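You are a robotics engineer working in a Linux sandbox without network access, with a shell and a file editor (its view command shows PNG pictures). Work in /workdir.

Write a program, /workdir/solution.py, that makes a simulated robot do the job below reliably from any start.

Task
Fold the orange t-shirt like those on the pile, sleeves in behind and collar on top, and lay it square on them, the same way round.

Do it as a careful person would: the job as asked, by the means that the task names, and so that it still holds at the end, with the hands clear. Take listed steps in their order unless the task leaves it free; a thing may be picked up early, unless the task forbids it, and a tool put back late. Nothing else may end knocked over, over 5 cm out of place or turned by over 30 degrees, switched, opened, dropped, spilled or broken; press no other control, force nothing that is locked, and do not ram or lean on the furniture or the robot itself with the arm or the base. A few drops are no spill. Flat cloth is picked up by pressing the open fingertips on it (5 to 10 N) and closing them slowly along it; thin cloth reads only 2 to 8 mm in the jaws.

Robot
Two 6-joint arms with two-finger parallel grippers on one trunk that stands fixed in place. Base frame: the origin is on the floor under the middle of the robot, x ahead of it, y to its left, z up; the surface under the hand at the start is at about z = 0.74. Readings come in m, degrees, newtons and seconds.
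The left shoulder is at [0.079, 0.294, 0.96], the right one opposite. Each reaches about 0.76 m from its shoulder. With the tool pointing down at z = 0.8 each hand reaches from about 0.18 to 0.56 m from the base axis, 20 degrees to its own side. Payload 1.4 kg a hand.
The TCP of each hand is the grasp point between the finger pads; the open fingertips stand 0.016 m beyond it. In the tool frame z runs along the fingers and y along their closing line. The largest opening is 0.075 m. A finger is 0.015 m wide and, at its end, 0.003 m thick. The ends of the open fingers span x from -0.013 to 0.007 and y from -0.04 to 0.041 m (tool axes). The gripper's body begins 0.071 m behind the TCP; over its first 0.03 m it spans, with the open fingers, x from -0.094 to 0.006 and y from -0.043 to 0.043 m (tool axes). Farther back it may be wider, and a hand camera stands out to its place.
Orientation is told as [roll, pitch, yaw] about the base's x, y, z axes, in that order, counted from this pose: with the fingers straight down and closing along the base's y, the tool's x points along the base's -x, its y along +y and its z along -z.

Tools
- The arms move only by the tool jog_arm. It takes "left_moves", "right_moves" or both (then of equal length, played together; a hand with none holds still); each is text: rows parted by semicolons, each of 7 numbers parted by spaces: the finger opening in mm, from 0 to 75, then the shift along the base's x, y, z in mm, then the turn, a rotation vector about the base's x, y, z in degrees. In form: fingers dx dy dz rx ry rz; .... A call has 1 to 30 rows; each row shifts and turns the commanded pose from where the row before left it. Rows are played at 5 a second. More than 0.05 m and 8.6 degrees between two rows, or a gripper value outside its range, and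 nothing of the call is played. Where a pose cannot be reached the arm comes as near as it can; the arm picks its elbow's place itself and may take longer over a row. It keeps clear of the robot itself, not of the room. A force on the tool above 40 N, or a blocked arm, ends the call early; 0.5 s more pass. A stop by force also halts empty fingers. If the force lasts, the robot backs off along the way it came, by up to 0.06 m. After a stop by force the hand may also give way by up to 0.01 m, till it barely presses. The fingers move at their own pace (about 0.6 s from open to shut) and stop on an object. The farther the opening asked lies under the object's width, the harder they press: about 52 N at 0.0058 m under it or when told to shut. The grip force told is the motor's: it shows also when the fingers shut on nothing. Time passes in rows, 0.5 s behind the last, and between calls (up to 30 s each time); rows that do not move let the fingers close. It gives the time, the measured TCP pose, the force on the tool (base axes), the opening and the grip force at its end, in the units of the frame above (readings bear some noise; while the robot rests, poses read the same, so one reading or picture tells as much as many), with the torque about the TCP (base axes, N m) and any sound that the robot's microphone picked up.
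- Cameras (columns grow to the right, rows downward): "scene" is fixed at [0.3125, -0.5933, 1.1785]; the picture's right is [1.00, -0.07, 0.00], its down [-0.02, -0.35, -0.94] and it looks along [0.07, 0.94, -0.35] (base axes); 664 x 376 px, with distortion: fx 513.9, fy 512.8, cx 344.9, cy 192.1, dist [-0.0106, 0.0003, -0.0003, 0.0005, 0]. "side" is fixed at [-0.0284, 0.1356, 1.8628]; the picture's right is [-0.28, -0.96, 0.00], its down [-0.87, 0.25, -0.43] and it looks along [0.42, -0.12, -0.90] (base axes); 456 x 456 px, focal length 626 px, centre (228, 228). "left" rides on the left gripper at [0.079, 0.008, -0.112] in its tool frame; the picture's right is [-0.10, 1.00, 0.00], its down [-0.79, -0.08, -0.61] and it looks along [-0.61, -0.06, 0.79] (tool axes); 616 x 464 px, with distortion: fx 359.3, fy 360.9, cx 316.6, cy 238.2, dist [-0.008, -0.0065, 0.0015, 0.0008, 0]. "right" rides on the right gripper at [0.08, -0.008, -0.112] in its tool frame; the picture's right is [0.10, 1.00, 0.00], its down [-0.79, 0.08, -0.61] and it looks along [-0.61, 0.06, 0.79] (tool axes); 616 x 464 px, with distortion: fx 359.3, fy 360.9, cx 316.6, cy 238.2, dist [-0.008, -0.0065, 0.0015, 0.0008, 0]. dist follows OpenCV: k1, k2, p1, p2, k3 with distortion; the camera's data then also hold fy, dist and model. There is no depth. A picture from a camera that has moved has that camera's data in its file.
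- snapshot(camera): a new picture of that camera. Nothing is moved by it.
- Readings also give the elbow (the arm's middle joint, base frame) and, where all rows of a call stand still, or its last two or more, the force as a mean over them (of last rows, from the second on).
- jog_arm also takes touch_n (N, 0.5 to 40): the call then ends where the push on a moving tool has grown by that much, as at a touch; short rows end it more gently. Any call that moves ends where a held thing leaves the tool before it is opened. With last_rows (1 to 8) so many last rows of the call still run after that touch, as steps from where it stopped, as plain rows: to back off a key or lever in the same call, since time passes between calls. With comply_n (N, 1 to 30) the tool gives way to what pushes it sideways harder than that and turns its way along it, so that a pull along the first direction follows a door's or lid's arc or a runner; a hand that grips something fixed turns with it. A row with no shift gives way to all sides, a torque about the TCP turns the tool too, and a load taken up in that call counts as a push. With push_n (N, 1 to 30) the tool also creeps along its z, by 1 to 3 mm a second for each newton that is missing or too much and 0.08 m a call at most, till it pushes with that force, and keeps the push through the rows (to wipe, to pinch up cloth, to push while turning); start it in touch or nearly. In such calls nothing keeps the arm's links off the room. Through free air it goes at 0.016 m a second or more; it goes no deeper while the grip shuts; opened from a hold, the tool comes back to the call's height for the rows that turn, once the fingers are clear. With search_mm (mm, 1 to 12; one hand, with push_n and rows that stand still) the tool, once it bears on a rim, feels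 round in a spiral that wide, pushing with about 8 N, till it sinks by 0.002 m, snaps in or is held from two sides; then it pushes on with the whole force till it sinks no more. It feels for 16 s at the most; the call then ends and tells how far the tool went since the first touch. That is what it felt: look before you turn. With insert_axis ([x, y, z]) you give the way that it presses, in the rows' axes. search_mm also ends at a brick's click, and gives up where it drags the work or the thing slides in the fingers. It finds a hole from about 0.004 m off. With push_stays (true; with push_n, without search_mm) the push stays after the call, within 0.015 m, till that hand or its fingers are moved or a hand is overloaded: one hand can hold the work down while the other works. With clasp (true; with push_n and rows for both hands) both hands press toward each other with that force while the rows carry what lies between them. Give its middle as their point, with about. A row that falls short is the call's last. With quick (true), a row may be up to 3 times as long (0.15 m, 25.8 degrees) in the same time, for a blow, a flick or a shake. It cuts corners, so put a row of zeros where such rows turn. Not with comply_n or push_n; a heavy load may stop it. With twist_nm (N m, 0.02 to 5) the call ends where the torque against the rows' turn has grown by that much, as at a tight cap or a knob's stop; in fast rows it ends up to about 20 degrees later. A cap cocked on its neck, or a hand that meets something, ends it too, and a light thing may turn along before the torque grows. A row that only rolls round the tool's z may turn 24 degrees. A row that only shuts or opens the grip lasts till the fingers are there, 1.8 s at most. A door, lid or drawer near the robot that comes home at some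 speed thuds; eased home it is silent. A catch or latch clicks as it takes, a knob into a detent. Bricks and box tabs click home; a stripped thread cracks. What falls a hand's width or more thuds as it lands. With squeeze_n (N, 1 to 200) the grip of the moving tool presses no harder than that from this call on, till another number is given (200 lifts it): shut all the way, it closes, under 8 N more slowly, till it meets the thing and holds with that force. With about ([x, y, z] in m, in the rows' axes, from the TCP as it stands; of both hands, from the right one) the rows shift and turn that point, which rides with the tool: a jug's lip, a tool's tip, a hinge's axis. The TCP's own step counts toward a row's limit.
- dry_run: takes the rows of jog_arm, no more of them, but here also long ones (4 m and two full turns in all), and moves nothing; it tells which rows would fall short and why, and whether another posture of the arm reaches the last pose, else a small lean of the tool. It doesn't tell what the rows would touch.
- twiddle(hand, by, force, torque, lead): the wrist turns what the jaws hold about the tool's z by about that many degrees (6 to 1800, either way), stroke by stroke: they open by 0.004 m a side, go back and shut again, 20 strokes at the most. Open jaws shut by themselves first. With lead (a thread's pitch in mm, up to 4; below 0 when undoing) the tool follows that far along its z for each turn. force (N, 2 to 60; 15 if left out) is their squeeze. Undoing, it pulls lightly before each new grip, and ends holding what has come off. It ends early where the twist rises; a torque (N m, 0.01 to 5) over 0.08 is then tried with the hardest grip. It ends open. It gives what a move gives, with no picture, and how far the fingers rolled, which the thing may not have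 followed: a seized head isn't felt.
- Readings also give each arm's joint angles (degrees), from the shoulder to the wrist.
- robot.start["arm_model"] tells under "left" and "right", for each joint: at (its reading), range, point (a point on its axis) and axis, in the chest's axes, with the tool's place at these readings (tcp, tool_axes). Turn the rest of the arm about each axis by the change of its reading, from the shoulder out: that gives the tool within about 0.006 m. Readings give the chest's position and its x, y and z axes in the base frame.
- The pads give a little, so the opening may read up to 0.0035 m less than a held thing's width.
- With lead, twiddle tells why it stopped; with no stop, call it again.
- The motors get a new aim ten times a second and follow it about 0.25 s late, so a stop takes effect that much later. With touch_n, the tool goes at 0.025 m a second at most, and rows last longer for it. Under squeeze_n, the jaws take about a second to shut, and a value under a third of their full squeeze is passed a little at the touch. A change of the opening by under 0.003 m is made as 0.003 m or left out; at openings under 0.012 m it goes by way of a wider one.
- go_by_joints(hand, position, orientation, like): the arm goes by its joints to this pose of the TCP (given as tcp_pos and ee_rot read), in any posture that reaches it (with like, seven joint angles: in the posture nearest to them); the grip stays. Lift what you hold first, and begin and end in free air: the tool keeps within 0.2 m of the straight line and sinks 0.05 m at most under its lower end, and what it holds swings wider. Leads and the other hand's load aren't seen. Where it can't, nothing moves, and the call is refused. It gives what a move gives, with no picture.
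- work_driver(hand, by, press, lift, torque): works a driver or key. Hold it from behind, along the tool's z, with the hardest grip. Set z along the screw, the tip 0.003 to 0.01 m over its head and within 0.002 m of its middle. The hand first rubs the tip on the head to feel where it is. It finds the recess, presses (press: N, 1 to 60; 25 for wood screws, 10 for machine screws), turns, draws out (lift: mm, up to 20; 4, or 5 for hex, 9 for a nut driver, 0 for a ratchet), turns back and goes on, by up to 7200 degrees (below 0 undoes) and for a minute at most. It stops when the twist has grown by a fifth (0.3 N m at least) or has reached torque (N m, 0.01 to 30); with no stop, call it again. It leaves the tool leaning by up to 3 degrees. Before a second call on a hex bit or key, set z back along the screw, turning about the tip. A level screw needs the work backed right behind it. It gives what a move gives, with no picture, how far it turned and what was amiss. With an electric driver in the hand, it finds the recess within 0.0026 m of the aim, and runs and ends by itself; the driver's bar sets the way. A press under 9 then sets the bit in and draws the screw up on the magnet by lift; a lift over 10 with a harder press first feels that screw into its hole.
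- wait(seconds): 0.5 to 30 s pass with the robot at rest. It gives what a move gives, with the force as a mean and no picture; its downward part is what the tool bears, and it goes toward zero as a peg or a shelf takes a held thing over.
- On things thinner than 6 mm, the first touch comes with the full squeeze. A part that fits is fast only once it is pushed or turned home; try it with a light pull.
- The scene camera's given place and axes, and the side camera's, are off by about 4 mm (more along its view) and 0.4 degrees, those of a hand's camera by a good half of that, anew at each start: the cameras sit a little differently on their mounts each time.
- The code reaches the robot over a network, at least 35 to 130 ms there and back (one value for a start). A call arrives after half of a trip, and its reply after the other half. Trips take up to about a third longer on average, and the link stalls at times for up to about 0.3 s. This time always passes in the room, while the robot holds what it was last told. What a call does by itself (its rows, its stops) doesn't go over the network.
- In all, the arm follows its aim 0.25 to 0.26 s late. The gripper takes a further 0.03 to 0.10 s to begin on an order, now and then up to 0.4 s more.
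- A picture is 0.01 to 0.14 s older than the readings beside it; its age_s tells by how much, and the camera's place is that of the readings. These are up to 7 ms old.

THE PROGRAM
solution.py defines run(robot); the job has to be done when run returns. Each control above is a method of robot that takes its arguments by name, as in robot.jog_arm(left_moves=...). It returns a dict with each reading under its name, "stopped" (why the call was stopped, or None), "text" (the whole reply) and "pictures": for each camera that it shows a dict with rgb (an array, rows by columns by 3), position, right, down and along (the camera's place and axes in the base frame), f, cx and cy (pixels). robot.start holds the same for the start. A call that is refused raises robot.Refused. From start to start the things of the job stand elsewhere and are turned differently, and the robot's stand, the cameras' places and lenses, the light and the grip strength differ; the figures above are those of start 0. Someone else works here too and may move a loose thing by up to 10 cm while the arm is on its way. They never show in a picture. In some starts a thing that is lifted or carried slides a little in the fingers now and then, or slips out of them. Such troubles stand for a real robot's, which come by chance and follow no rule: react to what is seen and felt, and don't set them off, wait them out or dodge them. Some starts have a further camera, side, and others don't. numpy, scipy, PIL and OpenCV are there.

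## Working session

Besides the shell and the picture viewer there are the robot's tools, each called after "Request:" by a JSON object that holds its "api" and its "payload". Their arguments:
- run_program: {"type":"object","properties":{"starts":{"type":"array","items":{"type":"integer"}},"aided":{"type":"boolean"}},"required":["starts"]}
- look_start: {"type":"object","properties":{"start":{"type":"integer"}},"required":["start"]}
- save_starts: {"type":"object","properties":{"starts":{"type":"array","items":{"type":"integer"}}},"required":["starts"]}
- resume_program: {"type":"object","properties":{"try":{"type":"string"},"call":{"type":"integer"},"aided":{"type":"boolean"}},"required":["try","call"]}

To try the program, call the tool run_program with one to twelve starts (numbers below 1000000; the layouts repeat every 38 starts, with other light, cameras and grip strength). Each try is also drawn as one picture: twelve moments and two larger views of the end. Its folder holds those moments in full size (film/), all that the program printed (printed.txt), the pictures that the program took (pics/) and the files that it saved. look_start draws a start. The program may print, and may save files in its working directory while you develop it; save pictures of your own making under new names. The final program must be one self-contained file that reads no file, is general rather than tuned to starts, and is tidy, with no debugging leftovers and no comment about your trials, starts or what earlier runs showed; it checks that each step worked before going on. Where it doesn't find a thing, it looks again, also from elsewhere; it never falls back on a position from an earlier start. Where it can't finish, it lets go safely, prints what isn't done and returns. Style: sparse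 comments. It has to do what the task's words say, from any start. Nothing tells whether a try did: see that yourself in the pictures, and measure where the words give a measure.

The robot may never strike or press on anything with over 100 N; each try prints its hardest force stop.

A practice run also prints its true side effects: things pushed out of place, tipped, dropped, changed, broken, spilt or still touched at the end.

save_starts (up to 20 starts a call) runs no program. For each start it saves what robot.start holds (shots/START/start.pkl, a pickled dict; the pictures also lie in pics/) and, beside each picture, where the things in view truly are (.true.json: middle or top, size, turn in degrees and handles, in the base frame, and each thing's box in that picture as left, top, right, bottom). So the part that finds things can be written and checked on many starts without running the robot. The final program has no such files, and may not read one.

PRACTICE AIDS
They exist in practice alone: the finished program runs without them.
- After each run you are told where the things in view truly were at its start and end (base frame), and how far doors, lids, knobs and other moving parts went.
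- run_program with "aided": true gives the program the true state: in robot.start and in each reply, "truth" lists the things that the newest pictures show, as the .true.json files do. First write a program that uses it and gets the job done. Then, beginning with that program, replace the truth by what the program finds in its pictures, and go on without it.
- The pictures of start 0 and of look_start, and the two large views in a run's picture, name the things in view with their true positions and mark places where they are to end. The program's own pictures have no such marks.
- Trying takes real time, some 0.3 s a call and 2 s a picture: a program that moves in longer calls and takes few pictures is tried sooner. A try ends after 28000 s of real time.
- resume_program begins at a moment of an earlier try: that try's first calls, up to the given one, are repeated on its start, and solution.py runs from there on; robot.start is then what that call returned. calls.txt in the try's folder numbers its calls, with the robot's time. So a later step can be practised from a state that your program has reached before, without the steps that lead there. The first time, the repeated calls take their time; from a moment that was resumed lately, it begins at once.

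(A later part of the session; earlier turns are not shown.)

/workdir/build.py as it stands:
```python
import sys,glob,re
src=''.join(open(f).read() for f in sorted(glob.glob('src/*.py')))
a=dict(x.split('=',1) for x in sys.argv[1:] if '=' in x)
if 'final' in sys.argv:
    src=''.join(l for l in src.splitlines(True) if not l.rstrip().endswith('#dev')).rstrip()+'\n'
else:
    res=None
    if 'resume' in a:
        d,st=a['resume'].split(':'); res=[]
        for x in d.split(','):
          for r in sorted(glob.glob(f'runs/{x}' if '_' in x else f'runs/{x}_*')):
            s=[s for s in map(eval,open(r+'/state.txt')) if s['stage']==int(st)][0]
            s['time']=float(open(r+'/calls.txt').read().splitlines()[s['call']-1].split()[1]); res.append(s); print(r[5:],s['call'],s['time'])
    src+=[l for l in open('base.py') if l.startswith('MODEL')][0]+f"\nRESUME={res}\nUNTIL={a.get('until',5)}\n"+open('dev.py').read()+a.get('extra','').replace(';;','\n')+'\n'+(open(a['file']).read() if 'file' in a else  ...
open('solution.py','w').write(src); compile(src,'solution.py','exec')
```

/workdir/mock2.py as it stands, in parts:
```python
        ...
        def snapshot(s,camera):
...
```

```bash
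cd /workdir; cat src/b_vis.py; cat y4.py; cat fin.py
```

```text
class View:
    """A picture, sorted into orange cloth, bare ground and dark parts that may hide cloth."""

    def __init__(self, picture, arm=None):
        self.arm, self.reading = arm, arm.reading if arm else None
        self.rgb, self.place = picture['rgb'], np.array(picture['position'])
        self.axes = np.array([picture['right'], picture['down'], picture['along']])
        self.lens = np.array([[picture['f'], 0, picture['cx']], [0, picture.get('fy', picture['f']), picture['cy']],
                              [0, 0, 1]], float)
        self.distortion = np.array(picture.get('dist', np.zeros(5)), float)

        red, green, blue = cv2.split(cv2.GaussianBlur(self.rgb, (0, 0), 0.8).astype(float))
        orange = (red - blue > 0.4 * (red + 10)) & (red > 1.25 * green) & (red > 45)
        self.cloth = cv2.morphologyEx(orange.astype(np.uint8), cv2.MORPH_OPEN, np.ones((3, 3)))
        dark = (red < 0.45 * np.percentile(red, 80)) & ~orange
        dark = cv2.dilate(cv2.morphologyEx(dark.astype(np.uint8), cv2.MORPH_OPEN, np.ones((5, 5))), np.ones((11, 11)))
        dark[:3] = dark[-3:] = dark[:, :3] = dark[:, -3:] = 1
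        self.label = np.where(self.cloth, 1, np.where(dark, 0, -1)).astype(np.float32)
        contours = cv2.findContours(self.cloth, cv2.RETR_EXTERNAL, cv2.CHAIN_APPROX_NONE)[0]
        rim = np.vstack([np.zeros((1, 2), int)] + [contour[::5, 0] for contour in contours if len(contour) > 60])
        self.rim = self.rays(rim[dark[rim[:, 1], rim[:, 0]] == 0])

    def rays(self, pixels):
        if not len(pixels):
            return np.zeros((0, 3))
        plane = cv2.undistortPoints(pixels.astype(float)[:, None], self.lens, self.distortion)[:, 0]
        return np.c_[plane, np.ones(len(plane))]

    def camera(self, skew=None):
        """The camera's true place and axes."""
        if not self.arm:
            return self.place, self.axes
        shift, swing = self.arm.error(self.reading, self.arm.skew if skew is None else skew)
        return self.reading.tip + shift + swing @ (self.place - self.reading.tip), self.axes @ swing.T

    def ground(self, rays, height, skew=None, shift=0):
        place, axes = self.camera(skew)
        place, rays = place + shift, rays @ axes
        return place + rays * ((TABLE + height - place[2]) / np.minimum(rays[:, 2], -0.01))[:, None]

    def sample(self, image, points):
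        """The image's values where the points of a grid appear, 0 outside the picture."""
        place, axes = self.camera()
        x, y, depth = np.moveaxis((points - place) @ axes.T, -1, 0)
        x, y = x / np.maximum(depth, 1e-3), y / np.maximum(depth, 1e-3)
        k1, k2, p1, p2, k3 = self.distortion
        r2 = np.minimum(x * x + y * y, 2)
        radial = 1 + r2 * (k1 + r2 * (k2 + r2 * k3))
        column = self.lens[0, 0] * (x * radial + 2 * p1 * x * y + p2 * (r2 + 2 * x * x)) + self.lens[0, 2]
        row = self.lens[1, 1] * (y * radial + 2 * p2 * x * y + p1 * (r2 + 2 * y * y)) + self.lens[1, 2]
        column[(depth < 0.02) | (r2 >= 2)] = -9
        return cv2.remap(image, column.astype(np.float32), row.astype(np.float32), cv2.INTER_LINEAR)

    def corner(self, guess, direction, thickness, pile):
        """The shirt's outermost point in a direction, near a guess; None where no such point shows."""
        radius, grid = 0.05, np.arange(-0.05, 0.05, 0.001)
        points = Frame(guess, 0).at(*np.meshgrid(grid, grid), thickness / 2)
        mask = (self.sample(self.label, points) > 0.5) & (np.hypot(*np.meshgrid(grid, grid)) < radius)
        mask[mask] = outside(pile.local(points[mask]), PILE.outline) > 0.012
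        count, patches = cv2.connectedComponents(mask.astype(np.uint8))
        sizes = np.bincount(patches[mask], minlength=count)
        if sizes.max() < 150:
            return None
        found = outermost(points[patches == sizes.argmax()], direction)
        if (found - guess) @ direction > radius - 0.015:
            return None
        # The corner's height is unknown, so the guess decides where on the line of sight it lies.
        sight = found - self.camera()[0]
        sight = flat(sight) / sight[2]
        height = np.clip((guess - found) @ sight / (sight @ sight), -thickness / 2, thickness / 2)
        return raised(found + sight * height, 0)

    def fold_edge(self, pile):
        """A frame on the fold of the pile's top shirt, and how clearly the fold shows by its shadow or outline."""
        shade = np.log(self.rgb.astype(np.float32) @ np.float32([1, 0, 2.5]) + 20)
        cloth = cv2.morphologyEx(self.cloth, cv2.MORPH_CLOSE, np.ones((15, 15)))
        us, vs = np.meshgrid(np.arange(-0.16, 0, 0.001), np.arange(-0.06, 0.061, 0.004), indexing='ij')
        lines = []
        for yaw in pile.yaw + np.arange(-22, 22.1, 0.5):
            frame = Frame(pile.origin, yaw)
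            level, inside = (self.sample(image, frame.at(us, vs, PILE_TOP + 0.008)) for image in (shade, cloth))
            shadow = np.clip(level[12:] - level[6:-6], 0, 0.4) * inside[:-12]
            outline = 0.1 * inside[8:-4] * (1 - inside[4:-8])
            steps = cv2.GaussianBlur(np.maximum(shadow, outline).astype(np.float32), (1, 0), 0, sigmaY=1.5)
            clearness = np.sort(steps, axis=1)[:, :20].mean(1)
            lines.append((Frame(frame.at(us[clearness.argmax() + 6, 0], 0), yaw), clearness.max()))
        return max(lines, key=lambda line: line[1])

    def sides(self, fold):
        """How far the cloth on the pile reaches to the left and to the right of a frame on its fold."""
        us, vs = np.meshgrid(np.arange(0.03, 0.1, 0.004), np.arange(0, 0.2, 0.001))
        return [np.median((vs * (self.sample(self.label, fold.at(us, side * vs, PILE_TOP + 0.008)) > 0.5)).max(0))
                for side in (1, -1)]


def search(views, shape, guess, distance, angle, avoid=None):
    """The rough frame of a shape near a guess, or None."""
    cell, size = 0.01, int((distance + 0.55) / 0.01)
    grid = np.arange(-size, size + 1) * cell
    points = Frame(guess.origin, 0).at(*np.meshgrid(grid, grid, indexing='ij'), shape.heights[-1])
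    seen = np.clip(sum(view.sample(view.label, points) for view in views), -1, 1)
    if avoid is not None:
        frame, other = avoid
        seen[outside(frame.local(points.reshape(-1, 3)), other.outline).reshape(seen.shape) < 0.02] = -0.3
    best = (0.3, None)
    for yaw in guess.yaw + np.arange(-angle, angle + 1, 3):
        inside = np.zeros((111, 111), np.uint8)
        corners = Frame(np.zeros(3), yaw).at(*shape.outline.T)[:, 1::-1] / cell + 55
        cv2.fillPoly(inside, [np.round(corners).astype(np.int32)], 1)
        weight = 2.0 * inside - cv2.dilate(inside, np.ones((7, 7)))
        score = cv2.matchTemplate(seen, weight.astype(np.float32), cv2.TM_CCORR) / np.abs(weight).sum()
        row, column = np.unravel_index(score.argmax(), score.shape)
        if score.max() > best[0]:
            best = (score.max(), Frame(points[row + 55, column + 55], yaw))
    return best[1]


def match(views, shape, guess, calibrate=False):
    """Fit a shape's outline to the cloth's rim. Gives its frame and the share of the rim near it that fits."""
    arms = list(dict.fromkeys(view.arm for view in views))
    doubt = np.r_[0.3, 0.3, 60, np.repeat([3 if calibrate else arm.doubt for arm in arms], 3),
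                  [0.005, 0.005, 0.003] * len(views)]

    def unpack(x):
        x = (x * doubt).reshape(-1, 3)
        frame = Frame(guess.origin + x[0], guess.yaw + x[0, 2])
        return frame, {arm: arm.skew + x[1 + n] for n, arm in enumerate(arms)}, x[1 + len(arms):]

    def misfits(x, rims):
        frame, skews, shifts = unpack(x)
        return [np.min([outside(frame.local(view.ground(rim, height, skews[view.arm], shift)), shape.outline)
                        for height in shape.heights], axis=0) for view, rim, shift in zip(views, rims, shifts)]

    x, rims = np.zeros(len(doubt)), [view.rim for view in views]
    for gate in (0.045, 0.02, 0.008):
        near = [rim[np.abs(misfit) < gate] for rim, misfit in zip(rims, misfits(x, rims))]
        x = least_squares(lambda x: np.r_[np.arcsinh(np.concatenate(misfits(x, near)) / (gate / 4)) * 0.6, x],
                          x, max_nfev=12).x
    frame, skews, _ = unpack(x)
    misfit = np.abs(np.concatenate(misfits(x, rims)))
    quality = (misfit < 0.004).sum() / max((misfit < 0.025).sum(), 60)
    if calibrate and quality > 0.8:
        for arm in arms:
            arm.skew, arm.doubt = skews[arm], 1.0
    return frame, quality


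def silhouette(views, frame, height, pile):
    """The cloth round a frame's origin as points in u and v; each hand's picture rules on its own side."""
    cell = 0.002
    u, v = np.meshgrid(np.arange(-0.32, 0.32, cell), np.arange(-0.32, 0.32, cell), indexing='ij')
    points = frame.at(u, v, height)
    right, left = (view.sample(view.label, points) for view in views)
    own, other = np.where(points[..., 1] < frame.origin[1], [right, left], [left, right])
    cloth, ground = own > 0, (own < 0) | ((own == 0) & (other < 0))
    to_cloth, to_ground = (cv2.distanceTransform((~part).astype(np.uint8), cv2.DIST_L2, 3) for part in (cloth, ground))
    mask = (to_cloth < np.minimum(to_ground, 0.06 / cell)).astype(np.uint8)
    rim = frame.local(pile.at(*(PILE.outline * 1.15).T))
    cv2.fillPoly(mask, [np.round((rim[:, ::-1] + 0.32) / cell).astype(np.int32)], 0)
    mask = cv2.morphologyEx(mask, cv2.MORPH_OPEN, np.ones((3, 3)))
    count, patches = cv2.connectedComponents(mask)
    central = np.bincount(patches[np.hypot(u, v) < 0.16], minlength=count + 1)[1:]
    if central.max() * cell ** 2 < 0.01:
        return None
    patch = (patches == central.argmax() + 1).astype(np.uint8)
    cv2.drawContours(patch, cv2.findContours(patch, cv2.RETR_EXTERNAL, cv2.CHAIN_APPROX_NONE)[0], -1, 1, -1)
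    return frame.at(u[patch > 0], v[patch > 0])


def box(points, yaw):
    """The frame at the middle of the smallest rectangle round the points, and its length and width."""
    def limits(angle):
        return np.percentile(Frame(np.zeros(3), angle).local(points), [1.5, 98.5], axis=0)

    yaw = min(yaw + np.arange(-45, 45, 0.5), key=lambda angle: np.ptp(limits(angle), axis=0).prod())
    return Frame(Frame(np.zeros(3), yaw).at(*limits(yaw).mean(0)), yaw), np.ptp(limits(yaw), axis=0) / 0.97


def outermost(points, direction):
    reach = points @ direction
    found = points[reach > reach.max() - 0.003].mean(0)
    return found + direction * (reach.max() - found @ direction)


def table_edge(views, hem):
    """The x of the table's near edge: the first long, straight drop in brightness before the hem."""
    xs, ys = np.arange(hem, 0.12, -0.002), np.arange(-0.28, 0.29, 0.01)
    steps = np.zeros(len(xs) - 6)
    for view in views:
        shade = np.log(cv2.GaussianBlur(view.rgb, (0, 0), 1).astype(np.float32) + 8)
        for slope in np.arange(-0.042, 0.043, 0.014):
            points = Frame(np.zeros(3), 0).at(xs[:, None] + slope * ys, ys + 0 * xs[:, None])
            label, level = view.sample(view.label, points), view.sample(shade, points)
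            usable = (label[:-6] < -0.9) & (label[6:] < 0.1) & (level[6:].min(2) > 2)
            change = (level[1:-5] - level[5:-1]).mean(2)
            for row in np.flatnonzero(usable.sum(1) >= 15):
                steps[row] = max(steps[row], np.percentile(change[row, usable[row]], 25))
    found = np.flatnonzero(steps > 0.06)
    return max(xs[found[0] + 5], hem - 0.075) if len(found) else hem - 0.02


# fold_edge on the pictures over the pile of final-build runs (skew unknown, taken as 0)
from lk import *
def V(f):
    p=json.load(open(f[:-4]+'.json')); p['rgb']=cv2.imread(f)[...,::-1].copy(); return View(p,A(dict(name='right',skew=np.zeros(3),tip=np.array(p['position'])-0.13*UP,axes=FINGERS_DOWN)))
def over(d):
    F=sorted(glob.glob(d+'/pics/*_right.png')); z=[json.load(open(f[:-4]+'.json'))['position'][2] for f in F]
    low=[i for i in range(len(F)) if z[i]<1.02]; i=low[-1]
    j=max(k for k in range(i) if z[k]>1.03)
    v=V(F[j]); g=Frame(v.place+0.17*unit(flat(-v.axes[2]))*0,0)
    pile=match([v],PILE,search([v],PILE,Frame(v.place,0),0.25,45))[0]
    return pile,F[i+1:]
if __name__=='__main__':
  for d in dirs(sys.argv[1]):
    pile,F=over(d); out=[]
    for f in F:
        v=V(f); fold,c=v.fold_edge(pile); l,r=v.sides(fold); m=pile.local(fold.at(HALF_LENGTH,(l-r)/2))*1000
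        out.append('u %3.0f v %3.0f yaw %3.0f c %.2f W %.0f'%(*m,fold.yaw-pile.yaw,c,(l+r)*1000))
    print(d[5:].replace('_start',':'),' | '.join(out))
# last hand picture of each final-build run
import sys,glob,cv2,numpy as np
from lk import dirs,save,tag
ims=[]; i=int(sys.argv[2]) if len(sys.argv)>2 else -1
for d in dirs(sys.argv[1]):
    f=sorted(glob.glob(d+'/pics/*_right.png'))[i]; im=cv2.imread(f)[::-1,::-1][130:464,130:500]
    ims.append(tag(np.ascontiguousarray(im),d[14:]))
save(ims,4)
```

```bash
cd /workdir; cat src/d_moves.py; cat src/c_arm.py
```

```text
def across(arm, point, out):
    """Upright tool axes that close along a direction, with the wrist turned least."""
    bearing = arm.bearing(point)
    return upright(bearing + wrapped(heading_of(out) + 90 - bearing, 180))


def pinch(rig, arm, edge, out, grip, pile, axes=None, inset=np.zeros(3)):
    """Pinch up the cloth at a corner: one finger pins it, the other lands beside it and sweeps the edge up.

    Gives the point held, or None if the corner isn't there or can't be got hold of.
    An edge on the pile has no outline to look for, and gets one try only, since a miss pushes the pile.
    """
    axes = across(arm, edge, out) if axes is None else axes
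    sought = unit(out - unit(inset)) if inset.any() else out
    level = edge[2] - TABLE
    tries = [(0, 0, 0.001)] if level > 0.01 else [(0, 0, 0.0017), (-3, 0.003, 0.0013), (3, 0.006, 0.001)]
    for tilt, deeper, firm in tries:
        span = grip.depth + deeper + grip.gap
        to_middle = inset + out * (grip.gap - span / 2)
        sink, spare = arm.sink(edge + to_middle), 0.006 * toward(arm.bearing(edge))

        def hover():
            low = arm.pose(edge + to_middle + spare - sink * UP, pointed(axes, -out, grip.tilt + tilt), 0, out)
            tip, leaned, _ = arm.pose(raised(low.tip, level + 0.05), low.axes, 0, out)
            return Pose(tip - spare, leaned, span / np.linalg.norm(flat(leaned[:, 1])))

        rig.travel({arm: hover()}, level + 0.05)
        if level < 0.01:
            seen = rig.look(arm).corner(edge, sought, grip.thickness, pile)
            note('corner', arm.name, edge, seen)  #dev
            if seen is None:
                return None
            edge = seen
        middle, leaned, opening = hover()
        rise = abs(leaned[2, 1]) * opening / 2
        rig.go({arm: Pose(raised(middle, level + grip.thickness + 0.007 + rise), leaned, opening)}, 0.02)
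        rig.settle({arm: middle})
        # Leaning fingers would jam if they were sent straight down.
        pressed = raised(arm.aim.tip - 0.5 * sink * leaned[:, 2], level - sink)
        rig.go({arm: Pose(pressed + UP * rise, leaned, opening)}, 0.005)
        peek(rig, arm)  #dev
        closing = np.r_[np.arange(opening - 0.004, 0.011, -0.004) / opening, 0, 0, 0, 0]
        rig.play({arm: [Pose(pressed - out * span / 2 * (1 - share) + UP * rise * share, leaned, opening * share)
                        for share in closing]})
        if arm.holds(firm):
            held = raised(middle - out * span / 2, level)
            rig.play({arm: [Pose(held, leaned, 0)]})
            return held
        note('MISS')  #dev
        rig.play({arm: [arm.aim._replace(opening=opening), Pose(raised(pressed, level + 0.02), leaned, opening)]})
    return None


def let_go(rig, *arms):
    rig.play({arm: [arm.aim._replace(opening=0.024)] * 3 for arm in arms})
    rig.go({arm: arm.pose(arm.aim.tip + UP * 0.06, arm.aim.axes, 0.024) for arm in arms}, 0.02)


def ease_off(rig, *arms):
    """Take the load off pressing hands, so that they drag nothing along, and lift them."""
    rig.play({arm: [arm.aim._replace(tip=arm.tip), arm.pose(arm.tip + UP * 0.06, arm.aim.axes, arm.aim.opening)]
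              for arm in arms}, 0.02)


def progress(arm, path):
    return np.argmin([np.linalg.norm(pose.tip - arm.tip) for pose in path])


def carry(rig, paths):
    """Carry pinched cloth. If that fails, a hand that still holds it lays it back, and False is given."""
    rig.play({arm: path + path[-1:] for arm, path in paths.items()})
    if all(arm.holds() and np.linalg.norm(path[-1].tip - arm.tip) < 0.04 for arm, path in paths.items()):
        return True
    note('SLIP')  #dev
    for arm, path in paths.items():
        if arm.holds():
            rig.play({arm: path[progress(arm, path)::-1]})
    let_go(rig, *paths)
    return False


def arc(start, end, rise, count):
    """Points that take cloth over its fold, from the table to a height over their end."""
    apex = 0.38 * np.linalg.norm(end - start)
    return [(share, start + (end - start) * share + UP * (apex * bow(share) + rise * share)) for share in shares(count)]


def lay_in(rig, arm, held, end, out, axes, lean, count, release):
    """Carry a pinched corner inward over its fold, leaning the hand as it goes, and let go of it there."""
    def pose(tip, angle, opening=0):
        leaned = pointed(axes, out, angle)
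        return arm.pose(tip, leaned, opening, leaned[:, 1])

    rise = release[0][1]
    if carry(rig, {arm: [pose(tip, (lean + 5) * share - 5) for share, tip in arc(held, end, rise, count)]}):
        rig.play({arm: [pose(end - out * onward + UP * height, angle, opening)
                        for onward, height, angle, opening in release]})


def press_spots(rig, shirt, goal):
    """Where the hands can slide the shirt from with the least cloth ahead of them or beside them to wrinkle."""
    cloth = np.array(list(product(np.arange(0.01, 0.45, 0.02), np.arange(-0.25, 0.26, 0.02))))
    cloth = cloth[outside(cloth, SHIRT.outline) < 0]
    motion = shirt.local(goal.at(*cloth.T)) - cloth

    def cost(pair):
        first, run = pair[0], pair[1] - pair[0]
        offset = cloth - first - np.outer(np.clip((cloth - first) @ run / (run @ run), 0, 1), run)
        ahead, beside = (offset * motion).sum(1), (offset * motion[:, ::-1]) @ [1, -1]
        places = [(arm, frame.at(*spot)) for arm, spot in zip(rig.arms, pair) for frame in (shirt, goal)]
        strain = sum(max(0, arm.radius(place) - 0.57, (abs(arm.bearing(place)) - 51) / 100) for arm, place in places)
        return (np.maximum(ahead, 0) + 0.5 * abs(beside)).mean() + 0.1 * strain

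    spots = np.array(list(product((0.08, 0.31), (0.04, 0.12))))
    pairs = [(right, left) for right in spots * [1, -1] for left in spots
             if left[1] - right[1] > 0.1 and np.linalg.norm(left - right) > 0.2]
    return dict(zip(rig.arms, min(pairs, key=cost)))


def drag(rig, shirt, goal):
    """Slide the flat shirt under both hands' open fingers, unless it has been moved meanwhile."""
    spots = press_spots(rig, shirt, goal)
    note('spots', list(spots.values()))  #dev

    def pose(arm, share, height=None):
        spin = (goal.yaw - shirt.yaw) * share
        frame = Frame(shirt.at(0.2, 0) * (1 - share) + goal.at(0.2, 0) * share, shirt.yaw + spin)
        tip = frame.at(*((spots[arm] - [0.2, 0]) * (1 + 0.03 * share)))
        axes = upright(np.clip(arm.bearing(shirt.at(*spots[arm])), -25, 25) + spin)
        return arm.pose(raised(tip, -arm.sink(tip) if height is None else height), axes, 0.07, axes[:, 1])

    rig.travel({arm: pose(arm, 0, 0.06) for arm in rig.arms})
    seen, quality = match([rig.look(arm) for arm in rig.arms], SHIRT, shirt)
    note('hover', quality, seen.gap(shirt))  #dev
    if quality < 0.6 or seen.gap(shirt)[0] > 0.03:
        return
    rig.go({arm: pose(arm, 0, 0.018) for arm in rig.arms}, 0.03)
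    rig.play({arm: [pose(arm, 0)] for arm in rig.arms}, 0.005)
    ends = {arm: arm.tip + pose(arm, 1).tip - arm.aim.tip for arm in rig.arms}
    if rig.play({arm: [pose(arm, share) for share in (*shares(4), 1)] for arm in rig.arms}, 0.012):
        rig.settle(ends, 0.006)
    ease_off(rig, *rig.arms)


def shove(rig, arm, start, goal, spin=0):
    """Slide folded cloth under one hand's open fingers, and spin it on the way."""
    def pose(share, height):
        axes = upright(arm.bearing(goal) + spin * (share - 0.5))
        return arm.pose(start + (goal - start) * share + UP * height, axes, 0.075, axes[:, 1])

    count = int(max(np.linalg.norm(goal - start) / 0.012, abs(spin) / 5)) + 1
    sink = arm.sink((start + goal) / 2)
    rig.make_room(arm)
    rig.travel({arm: pose(0, 0.08)})
    rig.go({arm: pose(0, 0.03)}, 0.03)
    end = arm.tip + goal - start
    rig.play({arm: [pose(0, -sink)]}, 0.005)
    if rig.play({arm: [pose(share, -sink) for share in (*shares(count), 1)]}):
        rig.settle({arm: end}, 0.005)
    note('shove', goal - start, end - arm.tip)  #dev
    ease_off(rig, arm)


def put_down(rig, arm, axes, way):
    end = arm.aim.tip
    rig.play({arm: [arm.pose(end + way * onward + UP * height, pointed(axes, -way, lean), opening)
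                    for onward, height, lean, opening in PACKET_RELEASE]})


def draw_back(rig, arm, packet, goal, pile):
    """Pull a packet on the pile by the point of its fold that both shifts and turns it to its goal.

    False if there is no room for a finger before the fold, or the fold wasn't got hold of.
    """
    shift, spin = packet.local(goal.origin), 0.6 * wrapped(goal.yaw - packet.yaw)
    lever, gyration = HALF_LENGTH - PACKET_GRIP.depth, 0.085
    aside = (lever * shift[1] + gyration ** 2 * np.radians(spin)) / max(-shift[0], 0.008)
    edge = packet.at(-HALF_LENGTH, np.clip(aside, -0.065, 0.065), PILE_TOP)
    note('pull', shift, spin, aside, pile.local(edge))  #dev
    room = -outside(pile.local(edge[None]), PILE.outline)[0]
    if room < 0.012:
        return False
    # A finger that grazed the fold would take the upper layers only.
    held = pinch(rig, arm, edge, -packet.u, PACKET_GRIP._replace(gap=np.clip(room - 0.008, 0.008, 0.014)), pile)
    if held is None:
        return False
    pull = flat(Frame(goal.origin, packet.yaw + spin).at(*packet.local(held)) - held)
    start, axes = raised(arm.tip, PILE_TOP + 0.016), turn(UP, spin) @ across(arm, edge, -packet.u)
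    end = start + pull - 0.01 * goal.u
    rig.play({arm: [arm.pose(tip, pointed(axes, goal.u, 20), 0) for tip in (start, end)]}, 0.005)
    rig.settle({arm: end}, 0.003)
    put_down(rig, arm, axes, -goal.u)
    return True


class Arm:
    """An arm's readings, the pose that it was last told, and what it can reach.

    Its wrist is skewed against the readings. Poses are true ones, except for `reading` and `command`.
    """

    def __init__(self, name, side, start):
        self.name, self.side = name, side
        self.skew, self.doubt = np.zeros(3), 3.0
        model, chest = start['arm_model'][name], np.array(start['chest position'])
        points, axes, roll = model['point'] + chest, np.array(model['tool_axes']).T, np.array(model['axis'][6])
        wrist = points[6] + roll * ((points[5] - points[6]) @ roll)
        tip = model['tcp'] + chest + axes @ FINGERTIPS
        self.base = raised(points[0], 0)
        self.shoulder = np.array([np.linalg.norm(flat(points[1] - points[0])), points[1, 2]])
        self.links = np.linalg.norm([points[3] - points[1], points[4] - points[3], wrist - points[4]], axis=1)
        self.to_wrist = axes.T @ (wrist - tip)
        zero = np.r_[np.array(model['at'])[[1, 3, 4]] - self.joints(tip, axes)[0][:3], 90, 0]
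        self.ranges = np.array(model['range'])[[1, 3, 4, 5, 6]] - zero[:, None]
        self.read(start)
        self.command = self.reading

    def read(self, reply):
        axes = Rotation.from_euler('xyz', reply[f'{self.name}_ee_rot'], degrees=True).as_matrix() @ FINGERS_DOWN
        self.reading = Pose(reply[f'{self.name}_tcp_pos'] + axes @ FINGERTIPS, axes, reply[f'{self.name}_width'])

    def error(self, reading, skew):
        """The hand's true shift and turn from a reading. An upright hand straight ahead has no shift."""
        fingers, level = reading.axes[:, 2], toward(self.bearing(reading.tip) + 90)
        hinges = np.array([level, unit(np.cross(level, fingers)), fingers])
        shift = np.radians(skew[0]) * WRIST_LEVER * (np.cross(level, fingers) + toward(0))
        return shift, Rotation.from_rotvec(skew @ hinges, degrees=True).as_matrix()

    def actual(self, reading):
        shift, swing = self.error(reading, self.skew)
        return Pose(reading.tip + shift, swing @ reading.axes, reading.opening)

    def told(self, pose):
        """The reading at which the hand truly has a pose."""
        reading = pose
        for _ in range(3):
            shift, swing = self.error(reading, self.skew)
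            reading = Pose(pose.tip - shift, swing.T @ pose.axes, pose.opening)
        return reading

    @property
    def tip(self):
        return self.actual(self.reading).tip

    @property
    def aim(self):
        return self.actual(self.command)

    def holds(self, least=0.0007):
        return least < self.reading.opening < 0.016

    def radius(self, point):
        return np.linalg.norm(flat(point - self.base), axis=-1)

    def bearing(self, point):
        return heading_of(point - self.base)

    def joints(self, tip, axes):
        """The five outer joints' angles for a pose, and how much the arm could still stretch."""
        wrist, fingers = tip + axes @ self.to_wrist, axes[:, 2]
        outward = unit(flat(wrist - self.base))
        across = np.cross(UP, outward)
        link = unit(fingers - across * (fingers @ across))
        knuckle = wrist - self.links[2] * link
        span = np.array([(knuckle - self.base) @ outward, knuckle[2]]) - self.shoulder
        upper, fore, length = *self.links[:2], np.linalg.norm(span)
        lift = np.arctan2(*span) - np.arccos(np.clip((upper**2 + length**2 - fore**2) / (2 * upper * length), -1, 1))
        elbow = np.arccos(np.clip((length**2 - upper**2 - fore**2) / (2 * upper * fore), -1, 1))
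        pitch = np.arctan2(link @ outward, link[2]) % (2 * np.pi) - lift - elbow
        level = np.cross(np.cross(link, across), fingers)
        level *= np.sign(level @ across)
        roll = np.arctan2(np.cross(level, axes[:, 1]) @ fingers, level @ axes[:, 1])
        return np.degrees([lift, elbow, pitch, np.arcsin(fingers @ across), roll]), upper + fore - length

    def cramped(self, reading):
        """Whether the hand's camera would meet the arm's base, which is taken for a cone."""
        camera = reading.tip + reading.axes @ CAMERA
        return self.radius(camera) + 0.3 * (camera[2] - TABLE) < CAMERA_ROOM

    def reaches(self, pose):
        reading = self.told(pose)
        angles, stretch = self.joints(reading.tip, reading.axes)
        free = np.abs(angles - self.ranges.mean(1)) < np.ptp(self.ranges, axis=1) / 2 - 4
        clear = max(pose.tip[2] - TABLE, 0) + pose.axes[2] @ CAMERA > 0.028
        return stretch > 0.017 and free.all() and clear and not self.cramped(reading)

    def pose(self, tip, axes, opening, about=None):
        """A pose within reach: leaned (about an axis, if that will do), and falling short if need be."""
        outward = toward(self.bearing(tip))
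        if self.cramped(self.told(Pose(tip, axes, opening))):
            note('CRAMPED', self.name, tip)  #dev
            outward, about = -outward, None
        level = np.cross(outward, UP)
        for short in np.arange(0, 0.2, 0.004):
            for axis in ([] if about is None or short else [about * np.copysign(1, about @ level)]) + [level]:
                for angle in np.arange(0, 56, 1.5):
                    pose = Pose(tip - short * outward, turn(axis, angle) @ axes, opening)
                    if self.reaches(pose):
                        if short: note('SHORT', self.name, tip, short)  #dev
                        return pose
        note('UNREACHABLE', self.name, tip)  #dev
        return Pose(tip, axes, opening)

    def sink(self, point):
        """How far under a surface the fingertips have to be sent to press with about 7 N."""
        return np.clip(0.14 * self.radius(point) ** 2, 0.006, 0.0224)

    def row(self, command):
        last, self.command = self.command, command
        shift = command.tip - last.tip - (command.axes - last.axes) @ FINGERTIPS
        swing = Rotation.from_matrix(command.axes @ last.axes.T).as_rotvec(degrees=True)
        return ' '.join(f'{value:.3f}' for value in (np.clip(command.opening * 1000, 0, 75), *shift * 1000, *swing))


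def between(first, second, share):
    return Pose(first.tip + (second.tip - first.tip) * share, blend(first.axes, second.axes, share),
                first.opening + (second.opening - first.opening) * share)


def rows_between(first, second, step):
    angle = np.degrees(Rotation.from_matrix(second.axes @ first.axes.T).magnitude())
    return max(1, int(np.ceil(max(np.linalg.norm(second.tip - first.tip) / step, angle / 8))))


class Rig:
    """Both arms and the cameras."""

    def __init__(self, robot):
        self.robot = robot
        self.arms = self.right, self.left = Arm('right', -1, robot.start), Arm('left', 1, robot.start)
        self.fixed_cameras = [name for name in robot.start['pictures'] if name not in ('left', 'right')]

    def play(self, paths, step=0.045):
        """Lead arms through lists of poses, in step. False if the robot stopped short."""
        rows = {arm: [arm.command] for arm in paths}
        for poses in zip(*(map(arm.told, path) for arm, path in paths.items())):
            count = max(rows_between(rows[arm][-1], pose, step) for arm, pose in zip(paths, poses))
            for arm, pose in zip(paths, poses):
                rows[arm] += [between(rows[arm][-1], pose, share) for share in shares(count)]
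        for first in range(1, max(map(len, rows.values())), 30):
            reply = self.robot.jog_arm(**{f'{arm.name}_moves': '; '.join(map(arm.row, rows[arm][first:first + 30]))
                                          for arm in paths})
            for arm in self.arms:
                arm.read(reply)
            trace(self, paths, reply)  #dev
            if reply['stopped']:
                for arm in paths:
                    arm.command = arm.reading._replace(opening=arm.command.opening)
                return False
            # A row that falls short ends the call, and the command stays that far short of it.
            missed = re.findall(r'(left|right) hand out of reach.*?row (\d+).*?short by ([\d.]+) m', reply['text'])
            if missed:
                row, short = first + int(missed[0][1]) - 1, {name: float(length) for name, _, length in missed}
                for arm in paths:
                    before, target = rows[arm][row - 1:row + 1]
                    share = short.get(arm.name, 0) / max(np.linalg.norm(target.tip - before.tip), 1e-3)
                    arm.command = between(target, before, min(share, 1))
                note('AIM', missed)  #dev
                return False
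        return True

    def go(self, poses, step=0.045):
        return self.play({arm: [pose, pose] for arm, pose in poses.items()}, step)

    def travel(self, poses, height=0.09):
        """Go to poses through free air, at a height at least, and never turning the wrist the long way."""
        paths = {}
        for arm, pose in poses.items():
            start, end = (p._replace(tip=raised(p.tip, max(p.tip[2] - TABLE, height))) for p in (arm.aim, pose))
            middle = between(start, end, 0.5)
            if rows_between(start, end, 1) > 12:
                middle = middle._replace(axes=upright(arm.bearing(middle.tip)))
            start, middle, end = (arm.pose(*p) for p in (start, middle, end))
            paths[arm] = [start, middle, end, pose]
        if not (self.play(paths) or self.go(poses)):
            raise Trouble('an arm could not get where it had to go')

    def settle(self, tips, tolerance=0.002):
        """Work the fingertips to their places, in x and y, against the joints' friction."""
        for gain in (1, 0.8, 0.6, 0.5):
            errors = {arm: flat(tip - arm.tip) for arm, tip in tips.items()}
            poses = {arm: [arm.aim._replace(tip=arm.aim.tip + gain * error.clip(-0.02, 0.02))]
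                     for arm, error in errors.items() if np.linalg.norm(error) > tolerance}
            if not poses or not self.play(poses, 0.012):
                break

    def look(self, arm):
        reply = self.robot.snapshot(camera=arm.name)
        keep(arm, reply)  #dev
        return View(reply['pictures'][arm.name], arm)

    def look_round(self):
        return [View(self.robot.snapshot(camera=name)['pictures'][name]) for name in self.fixed_cameras]

    def park(self, *arms):
        self.travel({arm: arm.pose(np.array([0.32, arm.side * 0.36, TABLE + 0.19]), upright(-arm.side * 30), 0)
                     for arm in arms})

    def make_room(self, arm):
        self.park(self.left if arm is self.right else self.right)

    def survey(self, middle):
        """Both hands' views of the table round a point, from its left and its right."""
        above, aside = raised(middle, 0.19), np.array([0.05, 0.22, 0])
        self.travel({arm: arm.pose(above + arm.side * aside, upright(-arm.side * 82), 0) for arm in self.arms})
        return [self.look(arm) for arm in self.arms]

    def overlook(self, point, heading, height):
        """The right hand's view from above a point."""
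        self.travel({self.right: self.right.pose(raised(point, height), upright(heading), 0.075)}, 0.12)
        return self.look(self.right)
```

```bash
cd /workdir; cat src/a_geom.py; cat lk.py; cat probe_w.py; sed -n 115,140p runs/072_start13311/calls.txt | cut -c1-200; ls runs/072_start13311 runs/072_start13311/film runs/072_start13311/pics | tail -70
```

```text
"""Fold the t-shirt like those on the pile and lay it on them.

The shirt lies back up. It is slid within reach, its sides are folded in and its shoulders are brought over
to the hem. The packet is turned round on the table, towed onto the pile by a corner and pulled square by its fold.
Lengths are in m and angles in degrees; u runs from hem to collar and v to the left of it.
"""
import re
from collections import namedtuple
from contextlib import suppress
from itertools import product

import cv2
import numpy as np
from scipy.optimize import least_squares
from scipy.spatial.transform import Rotation

TABLE = 0.74
UP = np.array([0.0, 0.0, 1.0])
FINGERS_DOWN = np.diag([-1.0, 1.0, -1.0])
FINGERTIPS = np.array([-0.003, 0.0, 0.016])
WRIST_LEVER = 0.206
CAMERA = np.array([0.082, 0.0, -0.128])
CAMERA_ROOM = 0.194

Pose = namedtuple('Pose', 'tip axes opening')
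Shape = namedtuple('Shape', 'outline heights')
Grip = namedtuple('Grip', 'depth gap tilt thickness')


class Trouble(Exception):
    """A step that could not be done."""


def mirrored(half):
    half = np.array(half)
    return np.vstack([half, half[-2::-1] * [1, -1]])


SHIRT = Shape(mirrored([(0, 0), (0, 0.1665), (0.265, 0.168), (0.25, 0.203), (0.34, 0.26), (0.38, 0.195),
                        (0.405, 0.142), (0.44, 0.067), (0.453, 0.053), (0.44, 0.03), (0.435, 0)]), [0.003])
PILE = Shape(mirrored([(-0.113, 0), (-0.111, 0.074), (-0.098, 0.087), (0.074, 0.091), (0.088, 0.081),
                       (0.106, 0.05), (0.093, 0.03), (0.09, 0)]), [0.01, 0.032])
PILE_TOP = 0.042
PILE_LENGTH = 0.218
PILE_WIDTH = 0.189
TRUNK = 0.224
HALF_LENGTH = 0.104
HALF_WIDTH = 0.086
TRAIL = 0.18
TOW_HEIGHT = 0.14
LEAD = np.array([-0.085, -0.084])
HEM_GRIP = Grip(0.025, 0.005, 3, 0.005)
SLEEVE_GRIP = Grip(0.022, 0.006, 5, 0.005)
SHOULDER_GRIP = Grip(0.026, 0.006, 5, 0.018)
PACKET_GRIP = Grip(0.028, 0.008, 15, 0.022)

# Ways off the cloth that stroke its pinched edge flat: onward, height, lean, opening.
HEM_RELEASE = [(0, 0.018, 22, 0.024), (0, 0.018, 22, 0.024), (0.008, 0.019, 22, 0.024), (0.016, 0.02, 22, 0.024),
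               (0.025, 0.021, 22, 0.024), (0.025, 0.045, 16, 0.024), (0.025, 0.07, 10, 0.024)]
SLEEVE_RELEASE = [(0.004, 0.025, 13, 0.008), (0.008, 0.025, 12, 0.016), (0.012, 0.025, 10, 0.024),
                  (0.02, 0.023, 8, 0.024), (0.03, 0.023, 4, 0.024), (0.038, 0.03, 0, 0.024),
                  (0.035, 0.05, 0, 0.024), (0.02, 0.085, 0, 0.024)]
PACKET_RELEASE = [(0, 0, 20, 0.012), (0.004, 0.002, 20, 0.022), (0.012, 0.003, 20, 0.026), (0.022, 0.004, 20, 0.026),
                  (0.035, 0.006, 14, 0.026), (0.05, 0.02, 8, 0.026), (0.05, 0.05, 0, 0.026), (0.03, 0.09, 0, 0.026)]


def unit(vector):
    return vector / np.linalg.norm(vector)


def turn(axis, angle):
    return Rotation.from_rotvec(unit(axis) * angle, degrees=True).as_matrix()


def toward(heading):
    return turn(UP, heading)[:, 0]


def heading_of(vector):
    return np.degrees(np.arctan2(vector[1], vector[0]))


def wrapped(angle, period=360):
    return (angle + period / 2) % period - period / 2


def flat(vector):
    return vector * [1, 1, 0]


def raised(point, height):
    return np.r_[point[:2], TABLE + height]


def upright(yaw):
    return turn(UP, yaw) @ FINGERS_DOWN


def pointed(axes, direction, angle):
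    """The tool's axes with the fingertips swung toward a level direction."""
    return turn(np.cross(direction, UP), angle) @ axes


def blend(first, second, share):
    step = Rotation.from_matrix(second @ first.T).as_rotvec()
    return Rotation.from_rotvec(step * share).as_matrix() @ first


def shares(count):
    return np.arange(1, count + 1) / count


def bow(share):
    """Height profile, from 0 over 1 to 0, along which cloth is carried over its fold."""
    return (1.03 - np.hypot(2 * share - 1, 0.25)) / 0.78


def outside(points, outline):
    """Signed distance of points from a polyline that has the inside on its right."""
    start, run = outline[:-1], np.diff(outline, axis=0)
    offset = points[:, None] - start
    offset -= np.clip((offset * run).sum(2) / (run * run).sum(1), 0, 1)[..., None] * run
    distance = np.linalg.norm(offset, axis=2)
    left = run[:, 0] * offset[..., 1] - run[:, 1] * offset[..., 0]
    nearest = (distance - 1e-4 * np.abs(left) / np.linalg.norm(run, axis=1)).argmin(1)
    rows = np.arange(len(points))
    return distance[rows, nearest] * np.sign(left[rows, nearest])


class Frame:
    """A place and a direction on the table."""

    def __init__(self, origin, yaw):
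        self.origin, self.yaw = raised(origin, 0), yaw
        self.u, self.v = toward(yaw), toward(yaw + 90)

    def at(self, u, v, height=0.0):
        return self.origin + np.multiply.outer(u, self.u) + np.multiply.outer(v, self.v) + height * UP

    def local(self, points):
        return (points - self.origin) @ np.c_[self.u, self.v]

    def gap(self, other):
        return np.linalg.norm(self.origin - other.origin), abs(wrapped(self.yaw - other.yaw))


# rectified mosaics of kept hand views:  python3 lk.py RUN cols "selector" "x=,y=,res=,h="
import sys,glob,pickle,json,os
exec(open('src/a_geom.py').read()); exec(open('src/b_vis.py').read())
exec(open('src/c_arm.py').read())
class A(Arm):
    def __init__(s,k): s.name=k['name']; s.side=1 if s.name=='left' else -1; s.base=np.array([0.06,0.3*s.side,0.74]); s.skew=k['skew']; s.doubt=1; s.reading=Pose(k.get('rtip',k['tip']),k['axes'],0)
def dirs(a): return sum([sorted(glob.glob(f'runs/{x}' if '_' in x else f'runs/{x}_*'),key=lambda d:int(d.split('start')[1].split('_')[0])) for x in a.split(',')],[])
def kept(d):
    K=pickle.load(open(d+'/kept.pkl','rb')); F=[f for f in sorted(glob.glob(d+'/pics/*.png')) if f[-8:-4] in('left','ight') and '/000_' not in f][-len(K):]
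    for k,f in zip(K,F): k['file']=f
    return K
def view(k):
    p=json.load(open(k['file'][:-4]+'.json')); p['rgb']=cv2.imread(k['file'])[...,::-1].copy(); v=View(p,A(k)); v.k=k; return v
def surveys(K): return [(a,b) for a,b in zip(K,K[1:]) if a['name']=='right' and b['name']=='left' and b['n']==a['n']+1 and a['tip'][2]>0.9]
def mosaic(vs,x=(0.72,0.16),y=(0.32,-0.32),res=0.002,h=0.004):
    X,Y=np.meshgrid(np.arange(*x,-res),np.arange(*y,-res),indexing='ij'); P=np.stack([X,Y,X*0+TABLE+h],-1); mid=np.mean([v.reading.tip[1] for v in vs])
    w=np.array([np.abs(v.sample(v.label,P))*(2+v.arm.side*np.sign(Y-mid))+0.01*v.sample(v.rgb,P).max(2)/255 for v in vs]).argmax(0)
    return np.take_along_axis(np.array([v.sample(v.rgb,P) for v in vs]),w[None,...,None],0)[0][...,::-1].copy()
def save(ims,cols):
    if os.path.exists('tmp/s.png'): os.remove('tmp/s.png')
    while len(ims)%cols: ims.append(ims[0]*0)
    cv2.imwrite('tmp/s.png',np.vstack([np.hstack(ims[i:i+cols]) for i in range(0,len(ims),cols)]))
def tag(im,t): cv2.putText(im,t,(3,13),0,0.45,(0,110,0),1,cv2.LINE_AA); return im
if __name__=='__main__':
    a=sys.argv[1:]; kw=eval('dict('+(a[3] if len(a)>3 else '')+')'); ims=[]
    for d in dirs(a[0]):
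        S=surveys(kept(d))
        for p in eval('S'+a[2]): ims.append(tag(mosaic([view(k) for k in p],**kw),f"{d[14:]} #{p[0]['n']}"))
    save(ims,int(a[1]))
def run(robot):
    s = robot.start
    print({k: s[k] for k in ('right_tcp_pos', 'left_tcp_pos', 'right_width', 'left_width')})
115 180.9 s snapshot
116 181.0 s snapshot
117 183.6 s jog_arm
118 187.4 s jog_arm
119 187.5 s snapshot
120 189.4 s jog_arm
121 189.4 s snapshot
122 193.0 s jog_arm
123 193.0 s snapshot
124 194.0 s jog_arm
125 194.8 s jog_arm
126 195.5 s jog_arm
127 198.5 s jog_arm
128 201.1 s jog_arm
129 201.8 s jog_arm
130 208.9 s jog_arm
131 215.5 s jog_arm
132 218.5 s jog_arm
133 221.1 s jog_arm
134 221.1 s snapshot
135 223.8 s jog_arm
003_left.json
003_left.png
004_scene.json
004_scene.png
005_side.json
005_side.png
007_right.json
007_right.png
010_right.json
010_right.png
012_right.json
012_right.png
013_left.json
013_left.png
024_right.json
024_right.png
026_left.json
026_left.png
030_right.json
030_right.png
041_right.json
041_right.png
042_left.json
042_left.png
046_right.json
046_right.png
059_right.json
059_right.png
060_left.json
060_left.png
061_right.json
061_right.png
062_left.json
062_left.png
066_left.json
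066_left.png
078_right.json
078_right.png
079_left.json
079_left.png
083_left.json
083_left.png
094_right.json
094_right.png
095_left.json
095_left.png
098_right.json
098_right.png
099_left.json
099_left.png
102_right.json
102_right.png
112_left.json
112_left.png
126_right.json
126_right.png
127_left.json
127_left.png
140_right.json
140_right.png
141_left.json
141_left.png
145_right.json
145_right.png
147_right.json
147_right.png
149_right.json
149_right.png
163_right.json
163_right.png
```

```bash
cd /workdir; ls runs/072_start13311 runs/072_start13311/film; cat runs/072_start13311/printed.txt | tail; python3 - <<'E'
import cv2,numpy as np
d='runs/072_start13311/pics/'
a=[cv2.imread(d+f) for f in ('145_right.png','147_right.png','149_right.png','163_right.png')]
cv2.imwrite('tmp/s.png',np.vstack([np.hstack(a[:2]),np.hstack(a[2:])]))
E
```

```text
runs/072_start13311:
calls.txt
film
film.png
pics
printed.txt
solution.py

runs/072_start13311/film:
00_0s.png
01_17s.png
02_34s.png
03_46s.png
04_63s.png
05_81s.png
06_100s.png
07_123s.png
08_148s.png
09_166s.png
10_198s.png
11_224s.png
```

View /workdir/tmp/s.png

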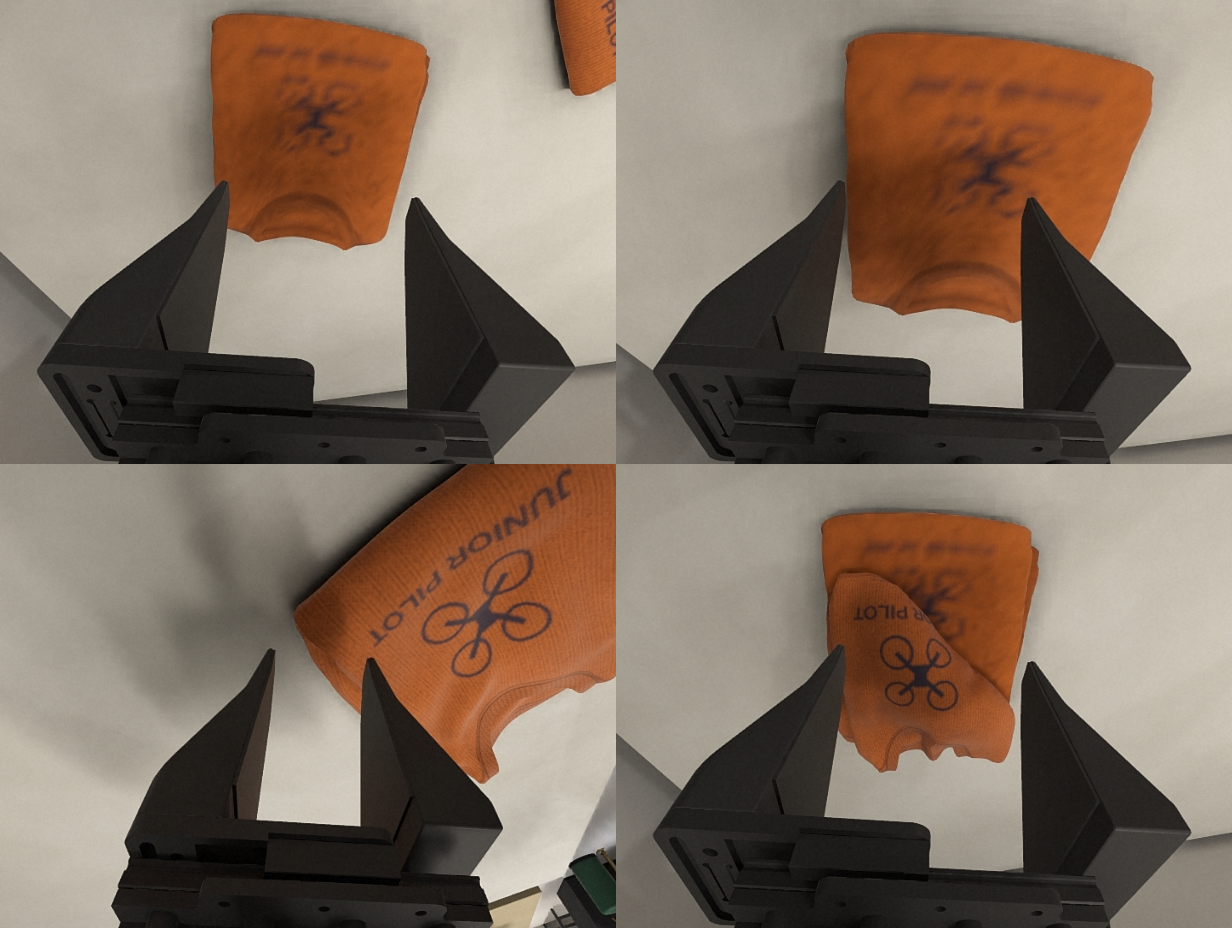

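```bash
cd /workdir; cat > probe_s.py <<'E'
def run(robot):
    s = robot.start
    print({k: s[k] for k in ('right_tcp_pos', 'right_ee_rot', 'right_width', 'right_contact_force')})
    for c in ('scene', 'side', 'right', 'left'):
        try: robot.snapshot(camera=c)
        except Exception as e: print(e)
E
cp probe_s.py solution.py
```

```text
(no output)
```

Request:
{"api": "resume_program", "payload": {"try": "072_start13311", "call": 130, "aided": true}}

```text
start 13311: the program ran to its end; ended at 209 s after 4 calls; force stops 0; side effects: crew tee is still touched; picture: runs/073_start13311/film.png
truly, at the start (base frame, m): orange t-shirt middle [0.531, 0.111, 0.742], its own corners (two of the hem, then the upper outer ends) [[0.354, -0.113, 0.742], [0.263, 0.207, 0.742], [0.572, 0.385, 0.743], [0.71, -0.101, 0.743]], the middle of its top edge [0.726, 0.166, 0.742], 100% lying open; folded orange t-shirt middle [0.474, -0.38, 0.771], turned -112.0 degrees; folded orange t-shirt middle [0.483, -0.376, 0.75], turned -115.0 degrees
truly, at the end (base frame, m): orange t-shirt middle [0.706, -0.307, 0.793], its own corners (two of the hem, then the upper outer ends) [[0.735, -0.239, 0.75], [0.755, -0.235, 0.755], [0.731, -0.297, 0.766], [0.736, -0.263, 0.807]], the middle of its top edge [0.742, -0.218, 0.742], 15% lying open; folded orange t-shirt middle [0.474, -0.38, 0.771], turned -112.0 degrees; folded orange t-shirt middle [0.483, -0.376, 0.75], turned -115.0 degrees
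{'right_tcp_pos': [0.6939, -0.35, 0.8982], 'right_ee_rot': [-24.7, -38.4, 52.1], 'right_width': 0.004, 'right_contact_force': [-2.4, 0.2, 0.6]}
```

```bash
cd /workdir; python3 build.py final >/dev/null; ls runs/073_start13311/pics; python3 - <<'E'
import cv2,numpy as np,glob
F=sorted(glob.glob('runs/073_start13311/pics/*.png'))[-4:]
print(F)
a=[cv2.resize(cv2.imread(f),(616,464)) for f in F]
cv2.imwrite('tmp/s.png',np.vstack([np.hstack(a[:2]),np.hstack(a[2:])]))
E
```

```text
160_scene.json
160_scene.png
161_side.json
161_side.png
162_right.json
162_right.png
163_left.json
163_left.png
['runs/073_start13311/pics/160_scene.png', 'runs/073_start13311/pics/161_side.png', 'runs/073_start13311/pics/162_right.png', 'runs/073_start13311/pics/163_left.png']
```

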